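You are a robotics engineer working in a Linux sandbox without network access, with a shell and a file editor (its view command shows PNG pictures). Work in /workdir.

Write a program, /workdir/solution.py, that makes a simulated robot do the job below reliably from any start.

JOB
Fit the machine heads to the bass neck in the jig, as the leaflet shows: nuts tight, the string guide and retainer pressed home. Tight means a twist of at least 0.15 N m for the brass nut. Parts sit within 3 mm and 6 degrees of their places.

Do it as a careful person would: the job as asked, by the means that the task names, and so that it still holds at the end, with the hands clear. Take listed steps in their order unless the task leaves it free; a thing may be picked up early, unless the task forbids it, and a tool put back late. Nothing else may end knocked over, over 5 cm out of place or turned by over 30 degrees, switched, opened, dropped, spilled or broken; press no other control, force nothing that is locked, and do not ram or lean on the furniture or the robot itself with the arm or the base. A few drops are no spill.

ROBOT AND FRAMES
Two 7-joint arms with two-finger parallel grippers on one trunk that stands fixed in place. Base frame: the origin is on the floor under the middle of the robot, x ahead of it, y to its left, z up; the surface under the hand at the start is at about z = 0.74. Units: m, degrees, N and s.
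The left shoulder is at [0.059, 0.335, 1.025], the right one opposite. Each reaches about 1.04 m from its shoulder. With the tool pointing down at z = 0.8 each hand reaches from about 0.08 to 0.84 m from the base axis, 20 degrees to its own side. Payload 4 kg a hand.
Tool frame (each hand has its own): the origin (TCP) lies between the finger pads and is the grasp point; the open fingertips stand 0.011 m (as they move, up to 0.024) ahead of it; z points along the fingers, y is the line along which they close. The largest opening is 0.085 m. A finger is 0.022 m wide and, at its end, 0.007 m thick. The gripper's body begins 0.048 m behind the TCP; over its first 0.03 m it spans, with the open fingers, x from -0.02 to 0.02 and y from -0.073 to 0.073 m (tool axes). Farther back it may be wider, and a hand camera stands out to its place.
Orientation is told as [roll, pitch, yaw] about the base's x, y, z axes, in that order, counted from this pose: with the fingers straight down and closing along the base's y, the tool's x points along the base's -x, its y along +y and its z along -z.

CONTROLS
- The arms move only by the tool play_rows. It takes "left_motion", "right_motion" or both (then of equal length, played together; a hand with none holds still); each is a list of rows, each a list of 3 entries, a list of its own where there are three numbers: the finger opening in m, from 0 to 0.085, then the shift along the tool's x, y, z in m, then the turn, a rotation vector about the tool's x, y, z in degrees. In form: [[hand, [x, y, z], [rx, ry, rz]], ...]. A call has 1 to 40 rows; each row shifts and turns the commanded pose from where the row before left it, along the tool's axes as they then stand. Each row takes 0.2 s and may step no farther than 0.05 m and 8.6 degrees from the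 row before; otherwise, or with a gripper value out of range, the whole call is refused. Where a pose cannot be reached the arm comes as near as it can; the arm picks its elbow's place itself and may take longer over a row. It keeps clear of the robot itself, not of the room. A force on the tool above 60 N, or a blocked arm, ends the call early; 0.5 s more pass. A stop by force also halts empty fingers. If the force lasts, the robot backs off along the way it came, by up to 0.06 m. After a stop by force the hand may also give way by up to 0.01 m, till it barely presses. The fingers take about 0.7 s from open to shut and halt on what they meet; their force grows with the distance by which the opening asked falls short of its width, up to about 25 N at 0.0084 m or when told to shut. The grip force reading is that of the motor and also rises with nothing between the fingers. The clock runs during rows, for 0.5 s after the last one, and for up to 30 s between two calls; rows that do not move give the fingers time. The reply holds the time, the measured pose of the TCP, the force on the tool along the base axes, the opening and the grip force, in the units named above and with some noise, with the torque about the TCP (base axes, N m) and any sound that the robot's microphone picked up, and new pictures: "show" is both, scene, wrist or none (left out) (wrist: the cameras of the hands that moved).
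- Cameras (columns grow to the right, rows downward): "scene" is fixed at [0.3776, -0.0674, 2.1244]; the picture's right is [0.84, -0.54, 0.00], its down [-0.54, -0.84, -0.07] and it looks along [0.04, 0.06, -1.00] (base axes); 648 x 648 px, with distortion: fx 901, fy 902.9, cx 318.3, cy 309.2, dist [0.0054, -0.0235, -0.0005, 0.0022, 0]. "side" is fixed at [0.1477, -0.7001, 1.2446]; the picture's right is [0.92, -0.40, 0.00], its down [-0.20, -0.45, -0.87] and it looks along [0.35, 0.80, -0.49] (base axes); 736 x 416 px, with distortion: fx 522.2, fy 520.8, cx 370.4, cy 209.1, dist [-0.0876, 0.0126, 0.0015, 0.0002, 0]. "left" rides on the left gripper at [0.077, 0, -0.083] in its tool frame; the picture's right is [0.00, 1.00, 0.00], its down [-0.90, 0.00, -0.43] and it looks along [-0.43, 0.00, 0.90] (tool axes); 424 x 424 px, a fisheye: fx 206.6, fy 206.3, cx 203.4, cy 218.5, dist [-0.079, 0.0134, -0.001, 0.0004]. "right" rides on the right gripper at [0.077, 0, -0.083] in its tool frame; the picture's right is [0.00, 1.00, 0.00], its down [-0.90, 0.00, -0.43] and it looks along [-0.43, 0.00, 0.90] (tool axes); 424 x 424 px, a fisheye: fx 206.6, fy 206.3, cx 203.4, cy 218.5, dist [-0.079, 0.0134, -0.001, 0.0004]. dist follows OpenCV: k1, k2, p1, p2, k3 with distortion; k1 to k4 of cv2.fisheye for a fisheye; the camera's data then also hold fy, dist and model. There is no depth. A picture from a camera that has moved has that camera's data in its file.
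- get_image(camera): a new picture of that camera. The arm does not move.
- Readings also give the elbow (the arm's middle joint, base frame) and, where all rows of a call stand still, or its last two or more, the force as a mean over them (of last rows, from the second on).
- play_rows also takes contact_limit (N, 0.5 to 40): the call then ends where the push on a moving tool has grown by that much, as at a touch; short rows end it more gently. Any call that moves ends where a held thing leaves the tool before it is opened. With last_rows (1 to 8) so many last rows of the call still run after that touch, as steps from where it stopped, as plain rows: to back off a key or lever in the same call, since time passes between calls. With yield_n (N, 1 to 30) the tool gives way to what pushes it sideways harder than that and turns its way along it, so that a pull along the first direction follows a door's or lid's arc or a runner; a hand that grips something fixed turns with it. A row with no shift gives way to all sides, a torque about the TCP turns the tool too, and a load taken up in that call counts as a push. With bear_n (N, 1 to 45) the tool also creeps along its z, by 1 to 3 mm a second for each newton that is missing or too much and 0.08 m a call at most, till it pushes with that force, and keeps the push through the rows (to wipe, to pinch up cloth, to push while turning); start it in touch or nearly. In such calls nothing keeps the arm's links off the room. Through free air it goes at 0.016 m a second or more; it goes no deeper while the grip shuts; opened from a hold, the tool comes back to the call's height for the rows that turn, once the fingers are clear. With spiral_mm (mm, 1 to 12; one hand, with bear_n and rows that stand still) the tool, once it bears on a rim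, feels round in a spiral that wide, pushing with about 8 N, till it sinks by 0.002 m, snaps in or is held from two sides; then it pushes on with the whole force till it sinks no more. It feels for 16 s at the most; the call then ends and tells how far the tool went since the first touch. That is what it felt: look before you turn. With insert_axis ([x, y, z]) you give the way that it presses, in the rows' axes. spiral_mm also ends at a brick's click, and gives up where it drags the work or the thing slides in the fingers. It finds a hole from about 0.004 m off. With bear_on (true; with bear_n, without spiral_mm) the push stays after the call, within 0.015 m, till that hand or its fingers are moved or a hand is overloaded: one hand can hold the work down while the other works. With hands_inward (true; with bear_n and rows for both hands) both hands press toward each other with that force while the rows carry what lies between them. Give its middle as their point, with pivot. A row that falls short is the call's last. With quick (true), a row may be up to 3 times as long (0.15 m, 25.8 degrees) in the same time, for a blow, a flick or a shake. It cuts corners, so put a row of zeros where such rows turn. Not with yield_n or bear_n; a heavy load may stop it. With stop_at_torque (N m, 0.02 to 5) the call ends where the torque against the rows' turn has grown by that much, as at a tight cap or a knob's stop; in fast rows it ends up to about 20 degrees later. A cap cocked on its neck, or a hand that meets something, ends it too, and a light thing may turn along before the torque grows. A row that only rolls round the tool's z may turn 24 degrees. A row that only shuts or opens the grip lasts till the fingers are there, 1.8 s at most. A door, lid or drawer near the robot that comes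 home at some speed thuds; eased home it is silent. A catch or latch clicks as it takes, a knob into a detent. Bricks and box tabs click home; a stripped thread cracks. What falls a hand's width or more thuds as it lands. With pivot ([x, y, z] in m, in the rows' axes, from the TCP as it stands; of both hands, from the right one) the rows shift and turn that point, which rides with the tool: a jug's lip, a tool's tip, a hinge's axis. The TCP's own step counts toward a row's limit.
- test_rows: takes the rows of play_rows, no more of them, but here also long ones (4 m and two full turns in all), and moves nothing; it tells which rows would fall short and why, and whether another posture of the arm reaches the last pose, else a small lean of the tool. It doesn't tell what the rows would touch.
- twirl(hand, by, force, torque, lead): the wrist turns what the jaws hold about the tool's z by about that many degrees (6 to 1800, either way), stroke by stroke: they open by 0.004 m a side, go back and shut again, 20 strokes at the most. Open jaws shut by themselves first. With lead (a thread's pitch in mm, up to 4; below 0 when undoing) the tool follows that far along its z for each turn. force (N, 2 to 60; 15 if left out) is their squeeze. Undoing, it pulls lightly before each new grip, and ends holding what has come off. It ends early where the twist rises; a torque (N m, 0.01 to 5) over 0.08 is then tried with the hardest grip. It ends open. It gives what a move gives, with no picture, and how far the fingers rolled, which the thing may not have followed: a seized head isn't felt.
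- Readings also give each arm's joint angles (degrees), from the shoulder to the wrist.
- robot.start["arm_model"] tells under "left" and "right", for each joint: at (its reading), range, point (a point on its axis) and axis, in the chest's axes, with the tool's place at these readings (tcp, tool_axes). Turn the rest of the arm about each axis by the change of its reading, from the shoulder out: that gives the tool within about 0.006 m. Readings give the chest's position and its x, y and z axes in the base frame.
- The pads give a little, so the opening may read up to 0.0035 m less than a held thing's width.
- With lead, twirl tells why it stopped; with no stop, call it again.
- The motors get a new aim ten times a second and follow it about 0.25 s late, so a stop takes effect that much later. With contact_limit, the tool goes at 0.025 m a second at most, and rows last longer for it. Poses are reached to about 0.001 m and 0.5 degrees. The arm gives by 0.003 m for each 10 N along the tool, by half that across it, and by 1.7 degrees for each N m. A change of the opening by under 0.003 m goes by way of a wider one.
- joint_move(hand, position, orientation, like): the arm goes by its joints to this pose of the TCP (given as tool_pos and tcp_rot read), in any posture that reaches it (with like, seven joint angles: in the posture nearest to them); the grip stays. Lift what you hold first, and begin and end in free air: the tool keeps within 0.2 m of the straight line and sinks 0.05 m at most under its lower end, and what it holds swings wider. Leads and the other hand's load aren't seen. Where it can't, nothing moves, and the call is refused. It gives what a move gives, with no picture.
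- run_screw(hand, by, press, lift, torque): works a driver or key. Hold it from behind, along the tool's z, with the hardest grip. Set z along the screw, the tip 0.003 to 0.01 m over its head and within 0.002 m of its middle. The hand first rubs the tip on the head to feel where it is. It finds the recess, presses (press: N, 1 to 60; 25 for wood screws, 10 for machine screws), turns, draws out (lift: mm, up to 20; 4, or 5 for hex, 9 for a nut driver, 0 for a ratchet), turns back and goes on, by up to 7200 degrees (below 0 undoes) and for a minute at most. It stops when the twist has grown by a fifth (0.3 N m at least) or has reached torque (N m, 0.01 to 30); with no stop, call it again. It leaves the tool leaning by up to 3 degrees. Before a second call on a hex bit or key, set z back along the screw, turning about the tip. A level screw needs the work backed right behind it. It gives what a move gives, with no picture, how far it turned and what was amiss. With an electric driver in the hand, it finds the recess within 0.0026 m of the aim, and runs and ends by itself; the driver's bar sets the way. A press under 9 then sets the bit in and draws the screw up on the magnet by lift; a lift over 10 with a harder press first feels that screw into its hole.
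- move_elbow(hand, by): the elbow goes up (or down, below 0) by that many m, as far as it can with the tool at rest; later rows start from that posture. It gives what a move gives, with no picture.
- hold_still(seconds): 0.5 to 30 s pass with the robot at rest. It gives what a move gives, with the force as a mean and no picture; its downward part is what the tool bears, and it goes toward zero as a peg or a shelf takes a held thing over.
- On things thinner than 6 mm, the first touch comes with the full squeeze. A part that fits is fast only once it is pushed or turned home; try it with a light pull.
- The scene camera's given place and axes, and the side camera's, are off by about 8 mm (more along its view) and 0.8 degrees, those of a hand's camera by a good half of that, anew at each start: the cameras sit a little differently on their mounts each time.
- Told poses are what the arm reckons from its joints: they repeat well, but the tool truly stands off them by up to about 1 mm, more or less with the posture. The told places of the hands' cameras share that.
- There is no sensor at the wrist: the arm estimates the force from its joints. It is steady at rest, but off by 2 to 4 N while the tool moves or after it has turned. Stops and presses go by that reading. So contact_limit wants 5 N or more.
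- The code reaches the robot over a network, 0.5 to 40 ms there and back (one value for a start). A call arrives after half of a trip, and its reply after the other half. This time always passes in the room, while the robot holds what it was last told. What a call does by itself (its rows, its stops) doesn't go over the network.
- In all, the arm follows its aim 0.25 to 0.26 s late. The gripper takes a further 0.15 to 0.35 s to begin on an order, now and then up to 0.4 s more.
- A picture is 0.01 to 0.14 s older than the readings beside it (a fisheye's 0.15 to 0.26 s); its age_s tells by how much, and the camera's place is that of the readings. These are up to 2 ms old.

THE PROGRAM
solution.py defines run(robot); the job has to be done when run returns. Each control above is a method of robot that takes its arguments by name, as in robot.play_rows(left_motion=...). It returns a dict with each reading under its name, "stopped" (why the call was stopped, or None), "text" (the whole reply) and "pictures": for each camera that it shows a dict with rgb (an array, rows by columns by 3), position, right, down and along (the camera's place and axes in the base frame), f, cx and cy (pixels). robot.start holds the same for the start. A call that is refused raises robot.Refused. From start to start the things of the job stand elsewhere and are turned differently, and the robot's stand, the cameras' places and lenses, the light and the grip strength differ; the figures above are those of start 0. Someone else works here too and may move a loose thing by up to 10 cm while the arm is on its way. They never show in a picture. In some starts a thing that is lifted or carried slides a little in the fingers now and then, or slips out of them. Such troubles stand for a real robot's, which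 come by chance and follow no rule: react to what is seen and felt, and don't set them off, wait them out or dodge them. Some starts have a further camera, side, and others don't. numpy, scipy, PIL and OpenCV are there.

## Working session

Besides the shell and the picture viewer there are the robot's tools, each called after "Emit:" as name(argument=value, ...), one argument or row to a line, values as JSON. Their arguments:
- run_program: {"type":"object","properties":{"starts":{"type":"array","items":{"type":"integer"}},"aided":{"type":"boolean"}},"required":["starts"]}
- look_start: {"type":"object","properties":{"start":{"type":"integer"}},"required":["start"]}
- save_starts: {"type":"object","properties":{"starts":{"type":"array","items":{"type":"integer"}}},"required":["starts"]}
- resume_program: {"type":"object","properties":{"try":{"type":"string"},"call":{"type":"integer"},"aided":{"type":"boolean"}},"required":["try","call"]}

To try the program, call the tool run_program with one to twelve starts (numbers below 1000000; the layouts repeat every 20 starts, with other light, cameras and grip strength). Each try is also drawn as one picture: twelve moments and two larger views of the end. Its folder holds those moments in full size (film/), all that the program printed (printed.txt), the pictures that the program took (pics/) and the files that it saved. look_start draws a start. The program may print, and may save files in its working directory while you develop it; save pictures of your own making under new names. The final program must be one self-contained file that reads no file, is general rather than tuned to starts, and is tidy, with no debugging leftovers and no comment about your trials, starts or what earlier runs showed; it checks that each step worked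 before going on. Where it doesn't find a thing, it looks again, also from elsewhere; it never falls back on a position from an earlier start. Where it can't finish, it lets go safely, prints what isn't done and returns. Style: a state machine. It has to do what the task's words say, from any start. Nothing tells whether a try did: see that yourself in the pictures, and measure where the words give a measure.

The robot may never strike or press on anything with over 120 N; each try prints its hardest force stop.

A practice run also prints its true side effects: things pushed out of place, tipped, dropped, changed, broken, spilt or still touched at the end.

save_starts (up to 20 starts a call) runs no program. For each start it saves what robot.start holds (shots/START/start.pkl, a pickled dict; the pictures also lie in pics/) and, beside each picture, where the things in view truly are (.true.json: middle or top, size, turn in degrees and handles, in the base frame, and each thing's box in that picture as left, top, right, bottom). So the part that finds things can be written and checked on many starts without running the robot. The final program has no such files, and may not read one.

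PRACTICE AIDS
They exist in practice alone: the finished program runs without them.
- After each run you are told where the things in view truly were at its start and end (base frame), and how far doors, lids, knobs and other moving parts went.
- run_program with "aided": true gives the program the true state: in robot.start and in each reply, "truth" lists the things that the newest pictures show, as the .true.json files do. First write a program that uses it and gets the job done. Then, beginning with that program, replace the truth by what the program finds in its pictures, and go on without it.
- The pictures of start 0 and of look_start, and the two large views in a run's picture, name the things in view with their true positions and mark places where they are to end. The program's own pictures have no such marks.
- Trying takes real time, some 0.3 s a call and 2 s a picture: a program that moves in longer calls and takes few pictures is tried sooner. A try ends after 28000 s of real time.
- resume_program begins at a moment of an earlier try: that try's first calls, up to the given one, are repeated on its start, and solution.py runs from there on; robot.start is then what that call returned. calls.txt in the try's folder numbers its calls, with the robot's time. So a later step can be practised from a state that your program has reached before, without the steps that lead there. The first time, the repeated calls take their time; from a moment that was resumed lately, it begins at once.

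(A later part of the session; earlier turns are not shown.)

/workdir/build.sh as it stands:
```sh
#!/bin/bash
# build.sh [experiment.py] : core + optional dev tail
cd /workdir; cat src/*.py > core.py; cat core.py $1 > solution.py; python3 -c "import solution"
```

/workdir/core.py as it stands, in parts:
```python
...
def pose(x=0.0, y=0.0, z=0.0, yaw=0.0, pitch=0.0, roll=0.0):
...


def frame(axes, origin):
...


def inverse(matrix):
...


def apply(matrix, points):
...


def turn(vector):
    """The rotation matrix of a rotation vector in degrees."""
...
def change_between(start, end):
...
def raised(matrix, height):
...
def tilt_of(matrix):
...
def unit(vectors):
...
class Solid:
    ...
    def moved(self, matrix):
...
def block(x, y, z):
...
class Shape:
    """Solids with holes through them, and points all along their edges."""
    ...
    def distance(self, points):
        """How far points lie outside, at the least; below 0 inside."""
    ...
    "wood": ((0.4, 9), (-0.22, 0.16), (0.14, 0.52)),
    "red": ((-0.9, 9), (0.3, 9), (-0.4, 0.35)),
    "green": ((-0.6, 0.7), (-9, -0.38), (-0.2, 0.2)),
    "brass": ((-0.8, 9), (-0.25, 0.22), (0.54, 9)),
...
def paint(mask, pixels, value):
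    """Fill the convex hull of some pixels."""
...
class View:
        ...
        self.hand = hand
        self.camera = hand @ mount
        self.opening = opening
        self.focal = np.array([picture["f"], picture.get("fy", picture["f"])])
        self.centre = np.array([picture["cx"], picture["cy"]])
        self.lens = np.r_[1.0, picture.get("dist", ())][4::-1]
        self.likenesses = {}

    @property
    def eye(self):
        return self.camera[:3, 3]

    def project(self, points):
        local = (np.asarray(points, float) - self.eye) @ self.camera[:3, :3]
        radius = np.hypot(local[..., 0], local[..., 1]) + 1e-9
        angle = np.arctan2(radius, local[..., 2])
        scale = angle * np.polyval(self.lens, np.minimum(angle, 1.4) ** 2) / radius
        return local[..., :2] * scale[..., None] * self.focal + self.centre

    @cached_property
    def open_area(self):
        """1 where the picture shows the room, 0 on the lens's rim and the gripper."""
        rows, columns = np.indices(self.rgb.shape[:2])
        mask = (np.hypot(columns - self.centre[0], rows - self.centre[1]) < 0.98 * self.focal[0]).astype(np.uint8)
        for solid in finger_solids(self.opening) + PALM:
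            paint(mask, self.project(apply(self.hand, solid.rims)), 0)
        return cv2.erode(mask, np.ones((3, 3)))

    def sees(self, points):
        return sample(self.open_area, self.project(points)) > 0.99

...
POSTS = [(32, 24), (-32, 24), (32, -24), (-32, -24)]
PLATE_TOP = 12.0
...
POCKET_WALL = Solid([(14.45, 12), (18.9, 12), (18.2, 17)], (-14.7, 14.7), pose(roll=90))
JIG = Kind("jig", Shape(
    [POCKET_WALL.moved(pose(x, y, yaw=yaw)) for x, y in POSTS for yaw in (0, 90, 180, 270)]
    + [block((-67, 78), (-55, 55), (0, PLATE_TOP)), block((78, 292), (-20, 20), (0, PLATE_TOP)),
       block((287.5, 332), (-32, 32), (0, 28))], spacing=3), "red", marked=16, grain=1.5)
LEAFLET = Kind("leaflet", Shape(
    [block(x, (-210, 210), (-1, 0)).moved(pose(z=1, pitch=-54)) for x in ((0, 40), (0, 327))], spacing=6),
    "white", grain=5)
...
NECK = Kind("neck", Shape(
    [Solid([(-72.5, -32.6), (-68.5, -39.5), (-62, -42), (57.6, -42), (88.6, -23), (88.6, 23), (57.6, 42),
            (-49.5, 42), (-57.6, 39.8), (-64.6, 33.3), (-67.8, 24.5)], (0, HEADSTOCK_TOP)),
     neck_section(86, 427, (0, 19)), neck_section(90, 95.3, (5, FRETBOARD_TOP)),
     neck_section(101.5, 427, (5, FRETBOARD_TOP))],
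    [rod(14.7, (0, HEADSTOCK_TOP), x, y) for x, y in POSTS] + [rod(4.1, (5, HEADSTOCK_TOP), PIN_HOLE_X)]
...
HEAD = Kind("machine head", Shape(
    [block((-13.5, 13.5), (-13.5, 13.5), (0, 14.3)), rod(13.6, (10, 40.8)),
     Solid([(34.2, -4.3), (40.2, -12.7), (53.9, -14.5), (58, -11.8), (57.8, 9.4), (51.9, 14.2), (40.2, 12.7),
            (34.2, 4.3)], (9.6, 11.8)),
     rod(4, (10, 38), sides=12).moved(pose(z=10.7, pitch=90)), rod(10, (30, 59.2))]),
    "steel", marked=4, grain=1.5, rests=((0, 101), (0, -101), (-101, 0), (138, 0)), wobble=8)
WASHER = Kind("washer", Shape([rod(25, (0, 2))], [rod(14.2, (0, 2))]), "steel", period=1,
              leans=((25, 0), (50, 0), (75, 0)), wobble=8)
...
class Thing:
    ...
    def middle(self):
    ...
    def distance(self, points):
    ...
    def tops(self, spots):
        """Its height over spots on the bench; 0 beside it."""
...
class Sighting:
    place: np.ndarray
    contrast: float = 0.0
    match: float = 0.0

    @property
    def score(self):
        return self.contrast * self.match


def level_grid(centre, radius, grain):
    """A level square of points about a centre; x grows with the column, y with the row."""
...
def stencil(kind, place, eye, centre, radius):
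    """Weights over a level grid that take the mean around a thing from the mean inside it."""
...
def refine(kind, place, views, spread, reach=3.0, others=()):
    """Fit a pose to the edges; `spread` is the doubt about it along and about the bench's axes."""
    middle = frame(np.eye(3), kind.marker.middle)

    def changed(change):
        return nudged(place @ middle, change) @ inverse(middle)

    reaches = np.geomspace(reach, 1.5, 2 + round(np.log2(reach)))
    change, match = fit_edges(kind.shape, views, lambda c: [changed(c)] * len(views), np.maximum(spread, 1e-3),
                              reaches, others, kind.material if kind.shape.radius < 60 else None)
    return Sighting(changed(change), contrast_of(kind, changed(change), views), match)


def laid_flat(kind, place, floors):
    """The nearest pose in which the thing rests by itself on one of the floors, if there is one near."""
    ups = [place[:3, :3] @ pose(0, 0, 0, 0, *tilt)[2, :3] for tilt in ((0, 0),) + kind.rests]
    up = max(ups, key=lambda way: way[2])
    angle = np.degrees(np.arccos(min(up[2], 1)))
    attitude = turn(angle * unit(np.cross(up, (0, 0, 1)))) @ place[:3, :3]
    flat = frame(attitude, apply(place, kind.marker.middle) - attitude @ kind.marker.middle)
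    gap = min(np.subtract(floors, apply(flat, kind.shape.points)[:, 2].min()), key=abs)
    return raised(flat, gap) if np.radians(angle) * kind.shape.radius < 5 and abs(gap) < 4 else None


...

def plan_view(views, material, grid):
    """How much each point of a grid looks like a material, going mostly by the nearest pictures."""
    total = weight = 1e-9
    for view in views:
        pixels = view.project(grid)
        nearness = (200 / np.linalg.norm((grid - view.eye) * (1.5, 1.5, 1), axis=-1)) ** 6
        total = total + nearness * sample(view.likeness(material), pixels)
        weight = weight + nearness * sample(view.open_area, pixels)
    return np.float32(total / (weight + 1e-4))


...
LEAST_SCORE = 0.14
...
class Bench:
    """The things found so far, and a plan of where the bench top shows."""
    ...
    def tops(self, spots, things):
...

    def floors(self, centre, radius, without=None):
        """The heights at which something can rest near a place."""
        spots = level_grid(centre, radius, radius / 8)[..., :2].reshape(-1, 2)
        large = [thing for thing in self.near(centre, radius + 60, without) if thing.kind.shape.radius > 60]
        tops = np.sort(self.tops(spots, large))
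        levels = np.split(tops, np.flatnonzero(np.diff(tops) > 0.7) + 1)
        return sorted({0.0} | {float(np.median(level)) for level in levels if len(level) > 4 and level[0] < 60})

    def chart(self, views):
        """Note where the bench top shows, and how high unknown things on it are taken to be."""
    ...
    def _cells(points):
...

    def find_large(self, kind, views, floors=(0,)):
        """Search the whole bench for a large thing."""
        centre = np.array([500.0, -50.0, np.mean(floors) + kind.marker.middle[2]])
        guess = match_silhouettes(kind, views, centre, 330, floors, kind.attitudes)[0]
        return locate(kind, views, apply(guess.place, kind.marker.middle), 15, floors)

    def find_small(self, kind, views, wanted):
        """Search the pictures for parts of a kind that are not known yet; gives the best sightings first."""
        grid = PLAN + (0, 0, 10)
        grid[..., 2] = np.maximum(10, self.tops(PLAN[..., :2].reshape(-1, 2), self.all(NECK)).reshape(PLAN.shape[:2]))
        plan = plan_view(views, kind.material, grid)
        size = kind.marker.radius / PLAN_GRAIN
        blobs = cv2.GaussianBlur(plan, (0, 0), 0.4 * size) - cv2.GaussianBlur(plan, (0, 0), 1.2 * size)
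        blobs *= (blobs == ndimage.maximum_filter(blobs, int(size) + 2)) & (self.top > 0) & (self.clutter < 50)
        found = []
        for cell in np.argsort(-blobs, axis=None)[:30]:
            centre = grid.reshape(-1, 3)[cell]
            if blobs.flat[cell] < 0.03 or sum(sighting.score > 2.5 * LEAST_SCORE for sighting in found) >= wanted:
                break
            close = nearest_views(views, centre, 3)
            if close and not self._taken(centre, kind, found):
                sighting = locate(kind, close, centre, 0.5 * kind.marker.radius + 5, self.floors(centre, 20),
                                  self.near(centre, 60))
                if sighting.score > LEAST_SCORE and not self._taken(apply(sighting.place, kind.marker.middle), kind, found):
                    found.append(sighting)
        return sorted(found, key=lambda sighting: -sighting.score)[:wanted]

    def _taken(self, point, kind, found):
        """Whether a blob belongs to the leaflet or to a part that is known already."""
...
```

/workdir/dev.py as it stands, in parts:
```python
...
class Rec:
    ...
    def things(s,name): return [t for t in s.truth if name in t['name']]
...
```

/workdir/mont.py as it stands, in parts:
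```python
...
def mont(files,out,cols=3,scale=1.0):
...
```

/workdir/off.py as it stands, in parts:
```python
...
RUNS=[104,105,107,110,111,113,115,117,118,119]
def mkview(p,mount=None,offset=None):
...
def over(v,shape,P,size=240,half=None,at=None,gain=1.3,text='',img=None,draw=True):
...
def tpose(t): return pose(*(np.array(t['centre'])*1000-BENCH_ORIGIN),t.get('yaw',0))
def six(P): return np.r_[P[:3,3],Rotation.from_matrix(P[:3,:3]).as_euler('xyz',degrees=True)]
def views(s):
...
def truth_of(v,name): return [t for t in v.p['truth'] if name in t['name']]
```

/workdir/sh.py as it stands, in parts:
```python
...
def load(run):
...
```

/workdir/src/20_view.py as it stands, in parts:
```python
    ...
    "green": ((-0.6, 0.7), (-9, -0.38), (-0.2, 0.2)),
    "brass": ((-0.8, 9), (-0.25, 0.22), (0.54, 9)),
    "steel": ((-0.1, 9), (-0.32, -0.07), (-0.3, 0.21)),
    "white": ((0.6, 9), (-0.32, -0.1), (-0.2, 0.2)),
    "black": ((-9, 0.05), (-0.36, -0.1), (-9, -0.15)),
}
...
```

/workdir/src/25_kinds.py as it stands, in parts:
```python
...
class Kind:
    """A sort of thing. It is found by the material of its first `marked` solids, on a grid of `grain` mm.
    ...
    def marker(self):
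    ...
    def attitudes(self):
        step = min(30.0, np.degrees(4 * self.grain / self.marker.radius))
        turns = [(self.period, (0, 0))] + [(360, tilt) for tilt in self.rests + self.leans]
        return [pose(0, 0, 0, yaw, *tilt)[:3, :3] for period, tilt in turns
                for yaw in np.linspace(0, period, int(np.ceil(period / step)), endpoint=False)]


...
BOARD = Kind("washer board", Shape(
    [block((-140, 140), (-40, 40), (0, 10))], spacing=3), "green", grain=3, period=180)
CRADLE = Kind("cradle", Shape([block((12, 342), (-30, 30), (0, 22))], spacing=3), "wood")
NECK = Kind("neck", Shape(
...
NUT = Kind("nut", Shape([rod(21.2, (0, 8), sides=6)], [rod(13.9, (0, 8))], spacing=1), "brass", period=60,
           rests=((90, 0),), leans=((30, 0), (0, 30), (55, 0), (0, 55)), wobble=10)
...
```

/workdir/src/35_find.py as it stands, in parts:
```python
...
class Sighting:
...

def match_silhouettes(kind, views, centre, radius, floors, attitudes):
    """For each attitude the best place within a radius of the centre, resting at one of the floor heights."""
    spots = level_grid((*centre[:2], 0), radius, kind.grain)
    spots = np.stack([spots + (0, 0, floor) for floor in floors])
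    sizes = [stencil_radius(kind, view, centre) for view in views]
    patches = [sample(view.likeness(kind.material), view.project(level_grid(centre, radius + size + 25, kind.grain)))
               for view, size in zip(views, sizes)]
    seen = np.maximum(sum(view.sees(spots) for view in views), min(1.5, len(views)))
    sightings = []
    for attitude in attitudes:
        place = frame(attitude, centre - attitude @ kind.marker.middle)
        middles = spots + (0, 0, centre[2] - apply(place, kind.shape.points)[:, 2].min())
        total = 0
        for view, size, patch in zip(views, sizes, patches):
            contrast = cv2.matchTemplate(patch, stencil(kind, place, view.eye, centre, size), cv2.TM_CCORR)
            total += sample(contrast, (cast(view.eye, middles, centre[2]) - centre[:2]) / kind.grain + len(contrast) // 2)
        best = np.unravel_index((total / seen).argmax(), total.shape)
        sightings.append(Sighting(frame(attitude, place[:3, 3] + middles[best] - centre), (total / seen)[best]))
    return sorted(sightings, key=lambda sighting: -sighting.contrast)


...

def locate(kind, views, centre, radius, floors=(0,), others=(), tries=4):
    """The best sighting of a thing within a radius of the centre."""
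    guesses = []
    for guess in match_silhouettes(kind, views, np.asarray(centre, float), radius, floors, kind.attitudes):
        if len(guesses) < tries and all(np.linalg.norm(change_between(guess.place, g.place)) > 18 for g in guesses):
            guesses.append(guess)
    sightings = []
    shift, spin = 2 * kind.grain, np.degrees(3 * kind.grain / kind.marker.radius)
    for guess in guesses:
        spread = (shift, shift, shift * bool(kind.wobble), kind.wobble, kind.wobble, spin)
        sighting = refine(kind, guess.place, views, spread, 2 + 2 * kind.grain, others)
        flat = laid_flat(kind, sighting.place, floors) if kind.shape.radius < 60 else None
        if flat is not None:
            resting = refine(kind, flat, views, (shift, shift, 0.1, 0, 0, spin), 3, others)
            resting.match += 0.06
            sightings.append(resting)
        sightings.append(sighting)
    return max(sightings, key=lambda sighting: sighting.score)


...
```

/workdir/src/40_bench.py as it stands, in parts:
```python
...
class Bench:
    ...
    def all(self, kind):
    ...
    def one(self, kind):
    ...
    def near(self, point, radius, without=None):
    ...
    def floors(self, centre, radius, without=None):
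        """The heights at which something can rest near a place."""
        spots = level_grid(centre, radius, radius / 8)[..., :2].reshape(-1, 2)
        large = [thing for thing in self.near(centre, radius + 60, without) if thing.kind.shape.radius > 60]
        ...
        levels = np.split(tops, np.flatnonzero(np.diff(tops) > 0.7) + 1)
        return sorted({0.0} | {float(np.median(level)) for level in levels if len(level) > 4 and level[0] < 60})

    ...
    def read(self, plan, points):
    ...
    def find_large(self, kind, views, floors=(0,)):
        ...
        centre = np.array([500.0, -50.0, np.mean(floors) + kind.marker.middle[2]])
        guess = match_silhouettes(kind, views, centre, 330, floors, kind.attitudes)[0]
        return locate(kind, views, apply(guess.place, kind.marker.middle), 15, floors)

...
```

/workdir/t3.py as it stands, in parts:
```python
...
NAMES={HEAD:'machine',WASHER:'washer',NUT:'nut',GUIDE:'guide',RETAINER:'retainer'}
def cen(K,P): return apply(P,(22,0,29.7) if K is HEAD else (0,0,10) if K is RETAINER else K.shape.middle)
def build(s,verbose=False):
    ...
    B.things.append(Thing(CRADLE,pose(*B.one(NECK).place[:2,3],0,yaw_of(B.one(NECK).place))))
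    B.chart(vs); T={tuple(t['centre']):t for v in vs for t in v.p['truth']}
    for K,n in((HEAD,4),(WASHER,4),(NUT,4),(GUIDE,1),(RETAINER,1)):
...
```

View /workdir/v/a.png

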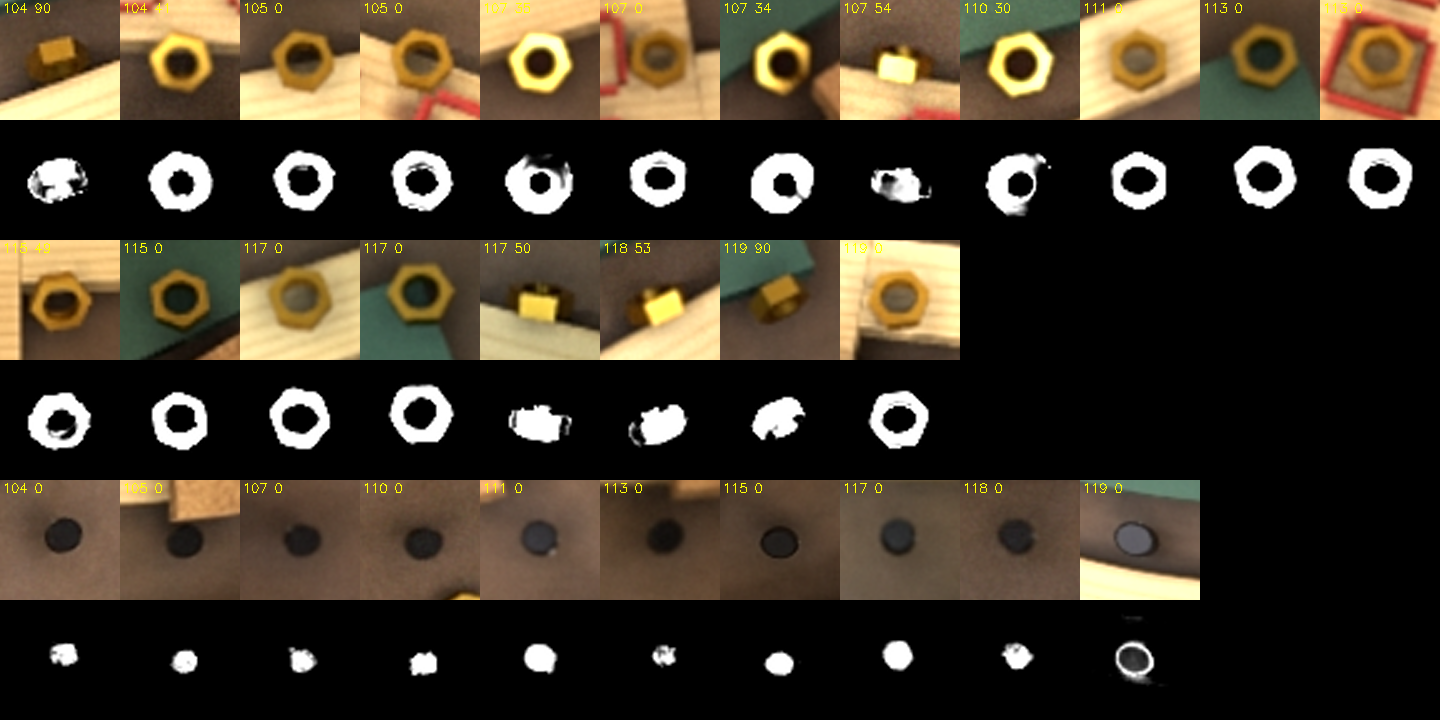

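```bash
cd /workdir; python3 - <<'E'
import re
def sub(f,a,b):
    s=open(f).read(); assert a in s,(f,a); open(f,'w').write(s.replace(a,b))
sub('src/20_view.py','"black": ((-9, 0.05), (-0.36, -0.1), (-9, -0.15))','"black": ((-9, 0.35), (-0.38, -0.05), (-9, -0.12))')
sub('src/20_view.py','"brass": ((-0.8, 9), (-0.25, 0.22), (0.54, 9))','"brass": ((-1.3, 9), (-0.28, 0.3), (0.52, 9))')
sub('src/25_kinds.py','''        step = min(30.0, np.degrees(4 * self.grain / self.marker.radius))
        turns = [(self.period, (0, 0))] + [(360, tilt) for tilt in self.rests + self.leans]
        return [pose(0, 0, 0, yaw, *tilt)[:3, :3] for period, tilt in turns
                for yaw in np.linspace(0, period, int(np.ceil(period / step)), endpoint=False)]
''','''        """For each way of lying, upright first, the attitudes all round the vertical."""
        step = min(20.0, np.degrees(4.5 * self.grain / self.marker.radius))
        turns = [(self.period, (0, 0))] + [(360, tilt) for tilt in self.rests + self.leans]
        return [[pose(0, 0, 0, yaw, *tilt)[:3, :3] for yaw in np.arange(0, period - 0.1, period / np.ceil(period / step))]
                for period, tilt in turns]
''')
sub('src/25_kinds.py','''[block((-140, 140), (-40, 40), (0, 10))], spacing=3), "green", grain=3, period=180)''','''[block((-140, 140), (-40, 40), (0, 10))], spacing=3), "green", grain=3, period=180)
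RIB = Kind("rib under a washer", Shape([block((-3, 3), (-17, 17), (10, 17))]), "green")''')
sub('src/35_find.py','''def match_silhouettes(kind, views, centre, radius, floors, attitudes):
    """For each attitude the best place within a radius of the centre, resting at one of the floor heights."""''','''def match_silhouettes(kind, views, centre, radius, floors):
    """The likeliest poses within a radius of the centre, resting at one of the floor heights."""''')
sub('src/35_find.py','''    sightings = []
    for attitude in attitudes:
        place''','''
    def best_with(attitude):
        place''')
sub('src/35_find.py','''        sightings.append(Sighting(frame(attitude, place[:3, 3] + middles[best] - centre), (total / seen)[best]))
    return sorted(sightings, key=lambda sighting: -sighting.contrast)
''','''        return Sighting(frame(attitude, place[:3, 3] + middles[best] - centre), (total / seen)[best])

    guesses = []
    for attitudes in kind.attitudes:
        first, *rest = sorted(map(best_with, attitudes), key=lambda guess: -guess.contrast)
        guesses += [first] + [guess for guess in rest if np.linalg.norm(change_between(first.place, guess.place)) > 60][:1]
    guesses.sort(key=lambda guess: -guess.contrast)
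    return [guess for guess in guesses if guess.contrast >= guesses[0].contrast - 0.15]
''')
sub('src/35_find.py','''    guesses = []
    for guess in match_silhouettes(kind, views, np.asarray(centre, float), radius, floors, kind.attitudes):
        if len(guesses) < tries and all(np.linalg.norm(change_between(guess.place, g.place)) > 18 for g in guesses):
            guesses.append(guess)
''','')
sub('src/35_find.py','for guess in guesses:\n        spread','for guess in match_silhouettes(kind, views, np.asarray(centre, float), radius, floors):\n        spread')
sub('src/35_find.py',', tries=4','')
sub('src/40_bench.py',', floors, kind.attitudes)',', floors)')
sub('src/40_bench.py','''        return sorted({0.0} | {float(np.median(level)) for level in levels if len(level) > 4 and level[0] < 60})''','''        ribs = [RIB.shape.high[2]] if self.one(BOARD) in large else []
        return sorted({0.0, *ribs, *(float(np.median(level)) for level in levels if len(level) > 4 and level[0] < 60)})''')
E
./build.sh; cat > t4.py <<'E'
from t3 import *
ims=[]
for s in map(int,sys.argv[1:]):
    print(s,end=''); B,V=build(s,True); print('\n    close',end='')
    for tag in dict.fromkeys(v.tag for v in V if len(v.tag.split())==3):
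        vs=[v for v in V if v.tag==tag]; K=[k for k in NAMES if tag.split()[0] in k.name][0]; xy=np.array(tag.split()[1:],float)
        t=min(truth_of(vs[-1],NAMES[K]),key=lambda t:np.linalg.norm(tpose(t)[:2,3]-xy)); c=tpose(t)[:3,3]+(3,-2,0)
        if len(vs)<2: continue
        f=locate(K,vs,c,12,B.floors(c,20),[x for x in B.near(c,60) if x.kind is not K]); e=cen(K,f.place)-tpose(t)[:3,3]
        print(' %s %.2f/%.2f'%(tag[0],f.contrast,f.match)+('' if np.linalg.norm(e)<1.5 and abs(tilt_of(f.place)-t['tilt'])<4 else '(e%s t%.0f/%d)'%(e.round().astype(int),tilt_of(f.place),t['tilt'])),end='')
        if K is NUT and t['tilt']: ims+=[over(v,K.shape,f.place,180,text='%d %d/%d'%(s,tilt_of(f.place),t['tilt'])) for v in vs]
    print()
pickle.dump(ims,open('/tmp/ims%s.pkl'%sys.argv[1],'wb'))
E
cat > two.sh <<'E'
(python3 $1 104 105 107 111 > /tmp/a.txt 2>&1 &  python3 $1 113 115 117 118 119 > /tmp/b.txt 2>&1; wait); cat /tmp/a.txt /tmp/b.txt
python3 -c "
from off import *
mont(pickle.load(open('/tmp/ims104.pkl','rb'))+pickle.load(open('/tmp/ims113.pkl','rb')),'v/a.png',8,1)"
E
sh two.sh t4.py
```

```text
104  mach 0.41 0.40 0.37 0.37 14s  wash 0.76 0.71 0.68 0.67 0.18(e551 t56/0) 4s  nut 0.65 0.54 0.42 0.30(e5 t17/0) 4s  guid 0.50 2s  reta 0.36(e2 t1/0) 0.19(e957 t63/0) 10s
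    close r 0.67/0.70 n 0.75/0.91 n 0.74/0.68 n 0.71/0.78 w 0.84/0.93 n 0.73/0.78 h 0.76/0.57 h 0.72/0.51 h 0.65/0.51 h 0.72/0.47 g 0.79/0.77(e[ 0 -1  2] t10/0)
105  mach 0.41 0.39 0.38 0.38 15s  wash 0.63 0.50 0.48 0.45 0.31(e497 t50/0) 4s  nut 0.59 0.50 0.49 0.45 5s  guid 0.51 2s  reta 0.30 10s
    close r 0.64/0.65 n 0.71/0.90 n 0.74/0.96 n 0.73/0.77 w 0.81/0.93 n 0.76/0.90 h 0.77/0.52 h 0.78/0.51 h 0.73/0.57 h 0.64/0.41(e[-2 -1  5] t6/0) g 0.73/0.89
107  mach 0.38 0.37 0.37 0.35 20s  wash 0.66 0.66 0.62 0.58 0.20(e537 t55/0) 4s  nut 0.53(e3 t0/0) 0.38 0.34(e3 t57/34) 0.28 4s  guid 0.40 3s  reta 0.21 0.19(e780 t63/0) 10s
    close r 0.64/0.67(e[ 1  0 -1] t2/0) n 0.58/0.66 n 0.66/0.79 n 0.61/0.66(e[-1  0 -5] t0/34) w 0.84/0.97 n 0.69/0.55(e[ 0  0 -2] t56/54) h 0.78/0.52 h 0.80/0.55 h 0.79/0.51 h 0.71/0.48 g 0.76/0.85
111  mach 0.42 0.41 0.37 24s  wash 0.70 0.70 0.66 0.63 0.21(e242 t84/0) 5s  nut 0.68 0.48 0.43 3s  guid 0.70 0.24(e78 t0/0) 2s  reta 0.41 7s
    close r 0.65/0.80 n 0.68/0.94 n 0.66/0.81(e[ 0  0 -2] t1/0) n 0.75/0.88 n 0.72/0.89 w 0.83/0.88 h 0.80/0.51 h 0.76/0.51 h 0.81/0.55 h 0.74/0.56 g 0.76/0.89
113  mach 0.37 0.35 0.31 0.29 13s  wash 0.52 0.48 0.43 0.41 0.23(e497 t50/0) 4s  nut 0.63(e3 t0/0) 0.58 0.44 0.21 4s  guid 0.26 1s  reta 0.27 8s
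    close r 0.60/0.67 n 0.71/0.76 n 0.69/0.80 w 0.70/0.66(e[  4  -4 -12] t23/0) n 0.74/0.81 n 0.71/0.93 h 0.80/0.53 h 0.79/0.47 h 0.69/0.48 h 0.72/0.51
115  mach 0.45 0.40 0.37 0.37 15s  wash 0.79 0.78 0.76 0.70 0.24(e557 t50/0) 4s  nut 0.63 0.55 0.54 0.44 5s  guid 2s  reta 0.38 0.20(e847 t63/0) 9s
    close r 0.58/0.76 n 0.74/0.83 n 0.72/0.90 w 0.84/0.92 n 0.70/0.91 n 0.72/0.87 h 0.80/0.54 h 0.81/0.52 h 0.73/0.53 h 0.71/0.51 g 0.68/0.83
117  mach 0.41 0.36 0.35 0.34 24s  wash 0.68 0.67 0.57 0.56 0.17(e523 t48/0) 4s  nut 0.49 0.44 0.41 0.33 4s  guid 0.38 1s  reta 0.43 0.16(e645 t90/0) 8s
    close r 0.69/0.72 n 0.73/0.94 n 0.68/0.86 n 0.63/0.77(e[-1  0  7] t5/0) w 0.84/0.96 n 0.71/0.62 h 0.77/0.51 h 0.66/0.48 h 0.81/0.52 h 0.74/0.45(e[ 2  0 -4] t1/0) g 0.75/0.93
118  mach 0.35 0.33 0.32 0.30(e7 t1/0) 15s  wash 0.67 0.66 0.61 0.58 0.19(e332 t77/0) 3s  nut 0.40(e1 t59/53) 0.34 0.19(e8 t26/0) 0.19(e8 t90/0) 3s  guid 0.43 0.25(e137 t0/0) 2s  reta 0.32 0.20(e700 t90/0) 9s
    close r 0.69/0.76(e[ 1  1 -1] t0/0) n 0.66/0.94(e[0 2 0] t0/0) n 0.68/0.89 n 0.79/0.54 n 0.67/0.91(e[1 2 0] t0/0) h 0.73/0.45(e[1 1 0] t0/0) w 0.85/0.98(e[0 2 0] t0/0) h 0.78/0.51(e[ 1 -1 -2] t1/0) h 0.78/0.47 h 0.73/0.51 g 0.79/0.92
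119  mach 0.46 0.44 0.39 0.33 13s  wash 0.65 0.60 0.59 0.55 0.32(e496 t50/0) 4s  nut 0.52 0.51(e5 t0/0) 0.44 0.43 4s  guid 0.48(e2 t13/0) 2s  reta 0.41 0.18(e589 t63/0) 9s
    close r 0.71/0.82 n 0.74/0.86 n 0.70/0.68 n 0.74/0.78 w 0.84/1.00 n 0.68/0.83 h 0.80/0.51 h 0.79/0.47 h 0.81/0.60 h 0.63/0.56 g 0.75/0.90
```

View /workdir/v/a.png

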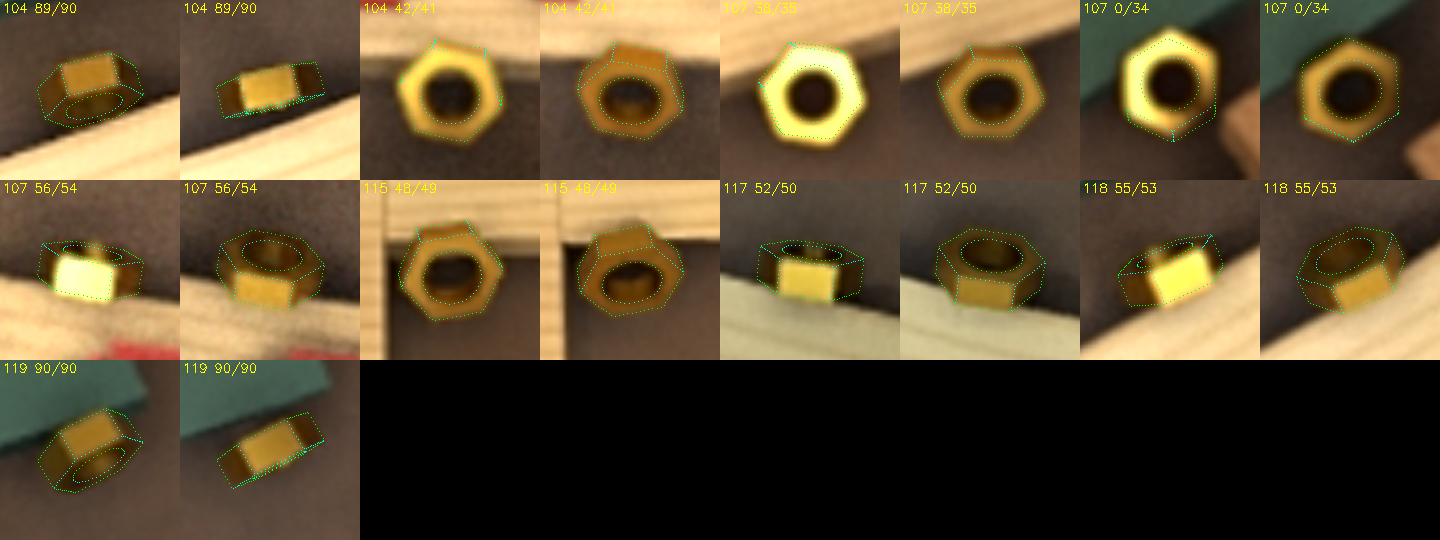

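```bash
cd /workdir; cat > ed.py <<'E'
import glob
def sub(f,a,b,n=1):
    f=glob.glob('/workdir/src/%s*'%f)[0] if len(f)==2 else f
    s=open(f).read(); assert a in s,(f,a); assert n==0 or s.count(a)==n,(f,a,s.count(a)); open(f,'w').write(s.replace(a,b))
def between(f,a,b,new):
    f=glob.glob('/workdir/src/%s*'%f)[0] if len(f)==2 else f
    s=open(f).read(); i=s.index(a); j=s.index(b,i+1) if b else len(s); open(f,'w').write(s[:i]+new+s[j:])
E
python3 - <<'E'
from ed import *
between('35','def laid_flat','def plan_view','''def gap_below(kind, place, others):
    """How far a thing would float over what is under it; below 0 if it would be sunk into something."""
    points = apply(place, kind.shape.points)
    return min([points[:, 2].min()] + [other.distance(points).min() for other in others if other.kind is not HEAD])


def laid_flat(kind, place, floors):
    """The nearest pose in which the thing rests by itself on one of the floors, if there is one near."""
    ups = [place[:3, :3] @ pose(0, 0, 0, 0, *tilt)[2, :3] for tilt in ((0, 0),) + kind.rests]
    up = max(ups, key=lambda way: way[2])
    angle = np.degrees(np.arccos(min(up[2], 1)))
    attitude = turn(angle * unit(np.cross(up, (0, 0, 1)))) @ place[:3, :3]
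    flat = frame(attitude, apply(place, kind.marker.middle) - attitude @ kind.marker.middle)
    gap = min(np.subtract(floors, apply(flat, kind.shape.points)[:, 2].min()), key=abs)
    return raised(flat, gap) if angle < 20 and abs(gap) < 7 else None


def locate(kind, views, centre, radius, floors=(0,), others=(), guesses=None):
    """The best sighting of a thing within a radius of the centre."""
    sightings = []
    shift, spin = 2 * kind.grain, np.degrees(3 * kind.grain / kind.marker.radius)
    for guess in guesses or match_silhouettes(kind, views, np.asarray(centre, float), radius, floors):
        spread = (shift, shift, shift * bool(kind.wobble), kind.wobble, kind.wobble, spin)
        sightings.append(refine(kind, guess.place, views, spread, 2 + 2 * kind.grain, others))
        flat = laid_flat(kind, sightings[-1].place, floors) if kind.small else None
        if flat is not None:
            sightings[-1].belief = 0.85
            sightings.append(refine(kind, flat, views, (shift, shift, 0.1, 0, 0, spin), 3, others))
    for sighting in sightings if kind.small else ():
        sighting.belief *= np.interp(abs(gap_below(kind, sighting.place, others)), (1.5, 4), (1, 0.7))
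    return max(sightings, key=lambda sighting: sighting.score)


''')
sub('35','''    match: float = 0.0
''','''    match: float = 0.0
    belief: float = 1.0
''')
sub('35','self.contrast * self.match','self.contrast * self.match * self.belief')
sub('35','kind.shape.radius < 60','kind.small')
sub('40','thing.kind.shape.radius > 60','not thing.kind.small')
sub('25','''    @cached_property
    def marker''','''    @property
    def small(self):
        return self.shape.radius < 60

    @cached_property
    def marker''')
sub('40','def floors(self, centre, radius, without=None):\n        """The heights at which something can rest near a place."""','def floors(self, kind, centre, radius):\n        """The heights at which a part can rest near a place."""')
sub('40','self.near(centre, radius + 60, without)','self.near(centre, radius + 60)')
sub('40','if self.one(BOARD) in large','if kind is WASHER and self.one(BOARD) in large')
sub('40','self.floors(centre, 20)','self.floors(kind, centre, 20)')
sub('t4.py','B.floors(c,20)','B.floors(K,c,20)')
E
./build.sh; cat > t5.py <<'E'
from t3 import *
import cProfile,pstats
ims=[]
for s in(111,115):
    pr=cProfile.Profile(); pr.enable(); B,V=build(s); pr.disable()
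    im=np.stack([B.bare*100+B.top*40,B.clutter*3,B.top*40],-1).astype(np.uint8)
    for t in {tuple(t['centre']):t for v in V[:30] for t in v.p['truth']}.values(): cv2.circle(im,tuple(B._cells(tpose(t)[:3,3]).astype(int)),5,(0,0,255))
    for t in B.things: cv2.circle(im,tuple(B._cells(t.middle).astype(int)),2,(255,255,255))
    ims.append(im.transpose(1,0,2)[::-1,::-1].copy())
mont(ims,'v/a.png',2,1.5)
pstats.Stats(pr).sort_stats('tottime').print_stats(8)
E
python3 t5.py | tail -14 | cut -c1-150
```

```text
   Ordered by: internal time
   List reduced from 324 to 8 due to restriction <8>

   ncalls  tottime  percall  cumtime  percall filename:lineno(function)
    16902    8.800    0.001    8.800    0.001 {matchTemplate}
    89061    2.746    0.000    3.913    0.000 /workdir/core.py:265(project)
   253923    2.554    0.000    2.554    0.000 {method 'reduce' of 'numpy.ufunc' objects}
    79913    1.978    0.000    1.978    0.000 /workdir/core.py:500(cast)
     7521    1.902    0.000   11.864    0.002 /workdir/core.py:426(find_edges)
    52794    1.731    0.000    1.731    0.000 {remap}
   602587    1.298    0.000    1.298    0.000 {built-in method numpy.asarray}
    17860    1.208    0.000    2.111    0.000 /workdir/core.py:162(entry)
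```

View /workdir/v/a.png

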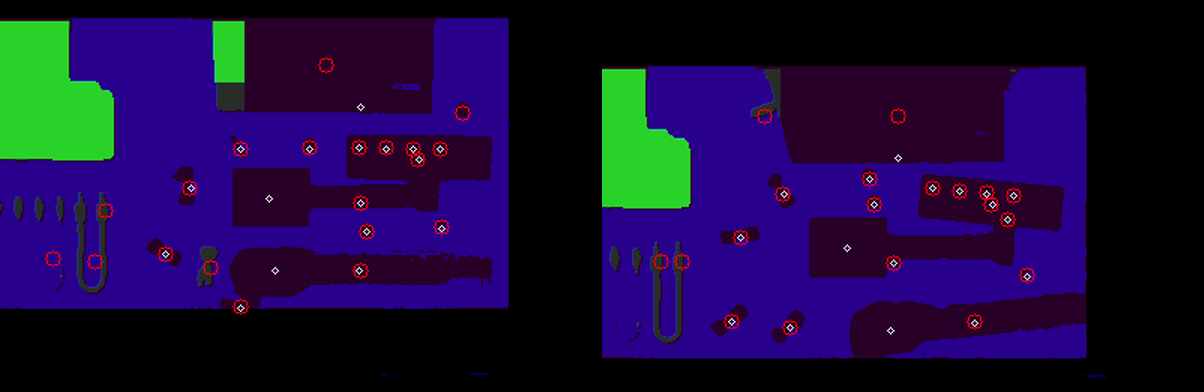

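```bash
cd /workdir; python3 - <<'E'
from ed import *
between('40','    def find_large','    def find_small','''    def find_large(self, kind, views, floors=(0,)):
        """Search the whole bench for a large thing."""
        centre = np.array([500.0, -50.0, max(floors) + kind.marker.middle[2]])
        grid = level_grid(centre, 330 + kind.marker.radius, kind.grain)
        plan = plan_view(views, kind.material, grid)
        for jig in self.all(JIG):
            plan *= jig.tops(grid[..., :2].reshape(-1, 2)).reshape(plan.shape) == 0
        guesses = []
        for attitude in kind.attitudes[0]:
            place = frame(attitude, centre - attitude @ kind.marker.middle)
            weights = stencil(kind, place, centre + (0, 0, 1e4), centre, kind.marker.radius + 4 * kind.grain)
            _, contrast, _, (column, row) = cv2.minMaxLoc(cv2.filter2D(plan, -1, weights))
            guesses.append((contrast, row, column))
        centre = grid[max(guesses)[1:]]
        guesses = match_silhouettes(kind, views, centre, 3 * kind.grain, floors)
        guesses.append(Sighting(guesses[0].place @ pose(*2 * kind.marker.middle[:2], yaw=180)))
        return locate(kind, views, centre, 0, guesses=guesses)

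''')
sub('40','''            if blobs.flat[cell] < 0.03 or sum(sighting.score > 2.5 * LEAST_SCORE for sighting in found) >= wanted:
                break
''','''            if blobs.flat[cell] < faintest:
                break
''')
sub('40','''                    found.append(sighting)
''','''                    found.append(sighting)
            if sum(sighting.score > 2 * LEAST_SCORE for sighting in found) >= wanted:
                faintest = max(faintest, 0.85 * blobs.flat[cell])
''')
sub('40','        found = []\n','        found, faintest = [], 0.03\n')
sub('20','''    def sees(self''','''    def leave_out(self, thing):
        """Take no more notice of the pixels that a thing covers."""
        points = apply(thing.place, thing.kind.shape.points)
        ahead = points[unit(points - self.eye) @ self.camera[:3, 2] > 0.3]
        if len(ahead):
            paint(self.open_area, self.project(ahead), 0)
            self.likenesses.clear()

    def sees(self''')
sub('t3.py','    B.chart(vs); T=','    [v.leave_out(B.one(LEAFLET)) for v in vs]; B.chart(vs); T=')
E
./build.sh; cat > t1.py <<'E'
from off import *
for s in RUNS:
    S=load('14_%d'%s); V=[mkview(p) for p in S[:3]]; VC,J=views(s); o=[]; B=Bench(); t=time.time()
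    R=[max([B.find_large(JIG,[v]) for v in V],key=lambda r:r.score)]; B.things.append(Thing(JIG,J))
    R+=[B.find_large(K,VC[:3],fl) for K,fl in((LEAFLET,(0,)),(BOARD,(0,)),(NECK,(0,22)))]
    L=[t for v in VC for t in truth_of(v,'leafl')][0]
    print(s,*['%s c%.2f m%.2f'%(six(inverse(J)@r.place)[[0,1,5]].round().astype(int),r.contrast,r.match) for r in R],'%.0fs'%(time.time()-t),six(inverse(R[1].place)@tpose(L))[[0,1,5]].round())
E
python3 t1.py; grep " l " runs/014_start119/log.txt | sed 's/.*\] p\[/p[/; s/F\[.*q/q/' | head -16 | cut -c1-120
```

```text
104 [2 2 0] c0.41 m0.79 [140 169  89] c0.57 m0.69 [286  94 177] c0.79 m0.59 [   7 -144    0] c0.86 m0.74 7s [ 94.   0. -90.]
105 [-2  1  0] c0.19 m0.63 [108 165  91] c0.58 m0.71 [274  99   0] c0.79 m0.58 [  14 -162    5] c0.76 m0.71 7s [ 95.  -1. -90.]
107 [5 6 0] c0.05 m0.64 [212 162  90] c0.53 m0.54 [ 272  100 -180] c0.75 m0.41 [  61 -151   -2] c0.88 m0.60 7s [ 95.   3. -90.]
110 [ 5 -5  1] c0.08 m0.79 [102 166  92] c0.53 m0.69 [ 274   98 -180] c0.76 m0.50 [  11 -187    1] c0.72 m0.61 7s [ 96.  -1. -90.]
111 [-316  -74   99] c0.14 m0.17 [113 173  89] c0.58 m0.69 [298  79 179] c0.75 m0.49 [   3 -142    0] c0.83 m0.65 7s [ 95.  -0. -90.]
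113 [  4 -11   0] c0.02 m0.63 [109 161  90] c0.58 m0.58 [278 110  -2] c0.53 m0.34 [  43 -187    4] c0.75 m0.34 7s [ 95.   1. -90.]
115 [3 2 0] c0.33 m0.68 [102 170  91] c0.54 m0.70 [290  88 175] c0.76 m0.52 [  78 -163    5] c0.71 m0.71 7s [ 95.  -3. -90.]
117 [-1 -3  0] c0.07 m0.65 [ 90 154  90] c0.59 m0.58 [301  97  -4] c0.70 m0.38 [  17 -166    0] c0.68 m0.71 7s [ 95.  -4. -90.]
118 [-361 -136   87] c0.09 m0.21 [122 166  89] c0.58 m0.70 [272 114 179] c0.42 m0.43 [  66 -184    3] c0.66 m0.67 7s [ 94.  -0. -90.]
119 [0 1 0] c0.20 m0.75 [129 168  88] c0.52 m0.63 [274  99 180] c0.78 m0.58 [ 108 -102  -13] c0.68 m0.65 7s [ 94.  -3. -90.]
p[399.9, 449.8, 280.0] r[-0.1, 0.0, 60.2] q[100, -40, 81, 103, 40, 85, 94]
p[359.3, 348.2, 176.1] r[0.0, -8.0, 19.9] q[112, -43, 78, 132, 55, 67, 97]
p[520.3, 348.0, 175.4] r[0.0, -7.9, 20.0] q[131, -52, 95, 105, 61, 74, 109]
p[583.0, 329.7, 184.0] r[-0.2, -24.9, 20.0] q[137, -48, 101, 110, 78, 64, 95]
p[583.4, 110.0, 183.8] r[-0.1, -25.3, 0.0] q[165, -52, 103, 101, 79, 68, 96]
p[522.7, 110.2, 176.4] r[0.1, -8.0, -0.2] q[165, -55, 99, 94, 63, 78, 106]
p[363.1, 110.6, 176.2] r[0.1, -8.0, -0.2] q[163, -44, 92, 119, 57, 69, 84]
p[465.4, 137.8, 133.6] r[0.1, 0.1, 0.0] q[160, -58, 99, 102, 60, 76, 104]
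p[413.8, 190.4, 108.5] r[0.0, 0.0, 90.1] q[157, -42, 116, 117, 48, 53, 23]
p[362.5, 146.6, 144.0] r[0.0, 0.0, 169.9] q[167, -28, 124, 119, 32, 49, -52]
p[425.8, 40.3, 112.0] r[0.0, 0.1, 6.7] q[175, -64, 97, 100, 65, 79, 82]
p[490.7, 48.1, 111.3] r[0.0, 0.1, 6.8] q[174, -67, 98, 90, 66, 82, 93]
p[307.6, 211.3, 111.8] r[0.2, -0.2, 19.9] q[148, -54, 87, 135, 61, 68, 62]
p[369.2, 233.1, 110.8] r[0.1, 0.1, 19.8] q[143, -58, 89, 127, 63, 72, 74]
p[346.3, 328.2, 111.7] r[-0.3, -0.1, 45.5] q[123, -55, 87, 133, 62, 68, 63]
p[392.3, 375.7, 111.4] r[0.0, 0.2, 45.9] q[119, -59, 90, 125, 64, 73, 75]
```

```bash
cd /workdir; python3 - <<'E'
from ed import *
between('25','JIG = Kind','LEAFLET =','''JIG = Kind("jig", Shape(
    [block((-67, 78), (-55, 55), (0, PLATE_TOP)), block((78, 292), (-20, 20), (0, PLATE_TOP)),
     block((287.5, 332), (-32, 32), (0, 28))]
    + [POCKET_WALL.moved(pose(x, y, yaw=yaw)) for x, y in POSTS for yaw in (0, 90, 180, 270)], spacing=3),
    "wood", marked=2, grain=3)
''')
sub('20','    "red": ((-0.9, 9), (0.3, 9), (-0.4, 0.35)),\n','')
sub('t1.py','max([B.find_large(JIG,[v]) for v in V],key=lambda r:r.score)','B.find_large(JIG,V)')
E
./build.sh; python3 t1.py | cut -c1-40; python3 - <<'E'
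import pickle,re,numpy as np
for s in range(0,20,2):
    d=pickle.load(open(f'/workdir/shots/{s}/start.pkl','rb')); print(s,*[(np.round(np.array(d[h+'_tool_pos'])*1000).astype(int).tolist(),np.round(d[h+'_joint angles']).astype(int).tolist()) for h in('left','right')])
print(d['arm_model']['left']['range'],d['arm_model']['right']['range'])
for s in (104,105,107,111,113,115,117,118):
    o=[]
    for h in 'lr':
        q=np.array([eval(re.search(r' q(\[.*?\])',l)[1]) for l in open(f'/workdir/runs/014_start{s}/log.txt') if f's {h} ' in l]); o.append((q[0 if h=='l' else -1,:4].tolist(),q[:,0].min(),q[:,0].max(),q[:,1].min()))
    print(s,str(o).replace('np.int64',''))
E
```

```text
104 [2 1 0] c0.79 m0.60 [140 169  89] c0
105 [-1  0  0] c0.79 m0.51 [108 165  91]
107 [3 6 0] c0.80 m0.46 [212 162  90] c0
110 [ 5 -6  0] c0.82 m0.51 [102 166  92]
111 [ 4 -2  0] c0.80 m0.49 [113 173  89]
113 [  4 -10   0] c0.77 m0.44 [109 161  
115 [1 2 0] c0.77 m0.58 [102 170  91] c0
117 [-2 -3  0] c0.75 m0.55 [ 90 154  90]
118 [-1  1  0] c0.79 m0.59 [122 166  89]
119 [1 1 0] c0.70 m0.60 [129 168  88] c0
0 ([500, 213, 1017], [-11, 27, -40, 84, 17, 76, 150]) ([447, -106, 1064], [12, 21, -27, 80, 9, 82, 142])
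2 ([474, 265, 1085], [-24, 21, -49, 81, 16, 85, 156]) ([426, -172, 1092], [-15, 19, -54, 83, 15, 86, 141])
4 ([489, 237, 1028], [-6, 21, -26, 86, 10, 75, 159]) ([504, -204, 1029], [-15, 30, -50, 81, 23, 80, 144])
6 ([521, 155, 1035], [-3, 32, -41, 74, 20, 82, 143]) ([450, -304, 1041], [-47, 38, -88, 92, 38, 87, 137])
8 ([439, 136, 1044], [0, 21, -39, 86, 13, 78, 140]) ([546, -307, 986], [-32, 42, -66, 81, 39, 81, 146])
10 ([433, 153, 1088], [-1, 17, -37, 82, 10, 84, 145]) ([493, -229, 997], [-20, 29, -51, 89, 24, 73, 145])
12 ([478, 259, 1055], [-28, 26, -58, 84, 22, 82, 150]) ([462, -584, 1038], [-7, 26, 40, 79, -17, 80, -133])
14 ([535, 94, 996], [13, 35, -24, 71, 14, 77, 144]) ([480, -254, 1074], [-32, 30, -70, 81, 28, 88, 144])
16 ([496, 222, 1004], [-14, 27, -43, 87, 19, 73, 149]) ([529, -124, 1021], [2, 34, -39, 71, 21, 81, 141])
18 ([541, 58, 1080], [23, 36, -15, 52, 9, 94, 145]) ([464, -422, 1086], [28, 19, 58, 84, -16, 86, -150])
[[-175.0, 175.0], [-126.0, 126.0], [-175.0, 175.0], [2.0, 145.0], [-175.0, 175.0], [-117.0, 117.0], [-175.0, 175.0]] [[-175.0, 175.0], [-126.0, 126.0], [-175.0, 175.0], [2.0, 145.0], [-175.0, 175.0], [-117.0, 117.0], [-175.0, 175.0]]
104 [([-49, 12, -35, 101], (-49), (41), (8)), ([-15, 9, 6, 102], (-29), (56), (6))]
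105 [([-48, 12, -34, 101], (-48), (28), (8)), ([-34, 10, -17, 101], (-37), (53), (8))]
107 [([-26, 9, -8, 101], (-26), (55), (6)), ([-20, 9, -1, 101], (-37), (52), (8))]
111 [([-47, 12, -33, 101], (-47), (37), (8)), ([-72, 22, -71, 100], (-72), (28), (22))]
113 [([-67, 18, -61, 100], (-67), (13), (16)), ([-35, 10, -19, 101], (-41), (48), (8))]
115 [([-42, 11, -26, 101], (-42), (43), (7)), ([-6, 9, 16, 102], (-23), (63), (6))]
117 [([-50, 12, -36, 101], (-50), (22), (8)), ([-42, 11, -26, 101], (-43), (43), (8))]
118 [([-20, 9, -1, 101], (-20), (48), (5)), ([-75, 30, -84, 100], (-75), (28), (27))]
```

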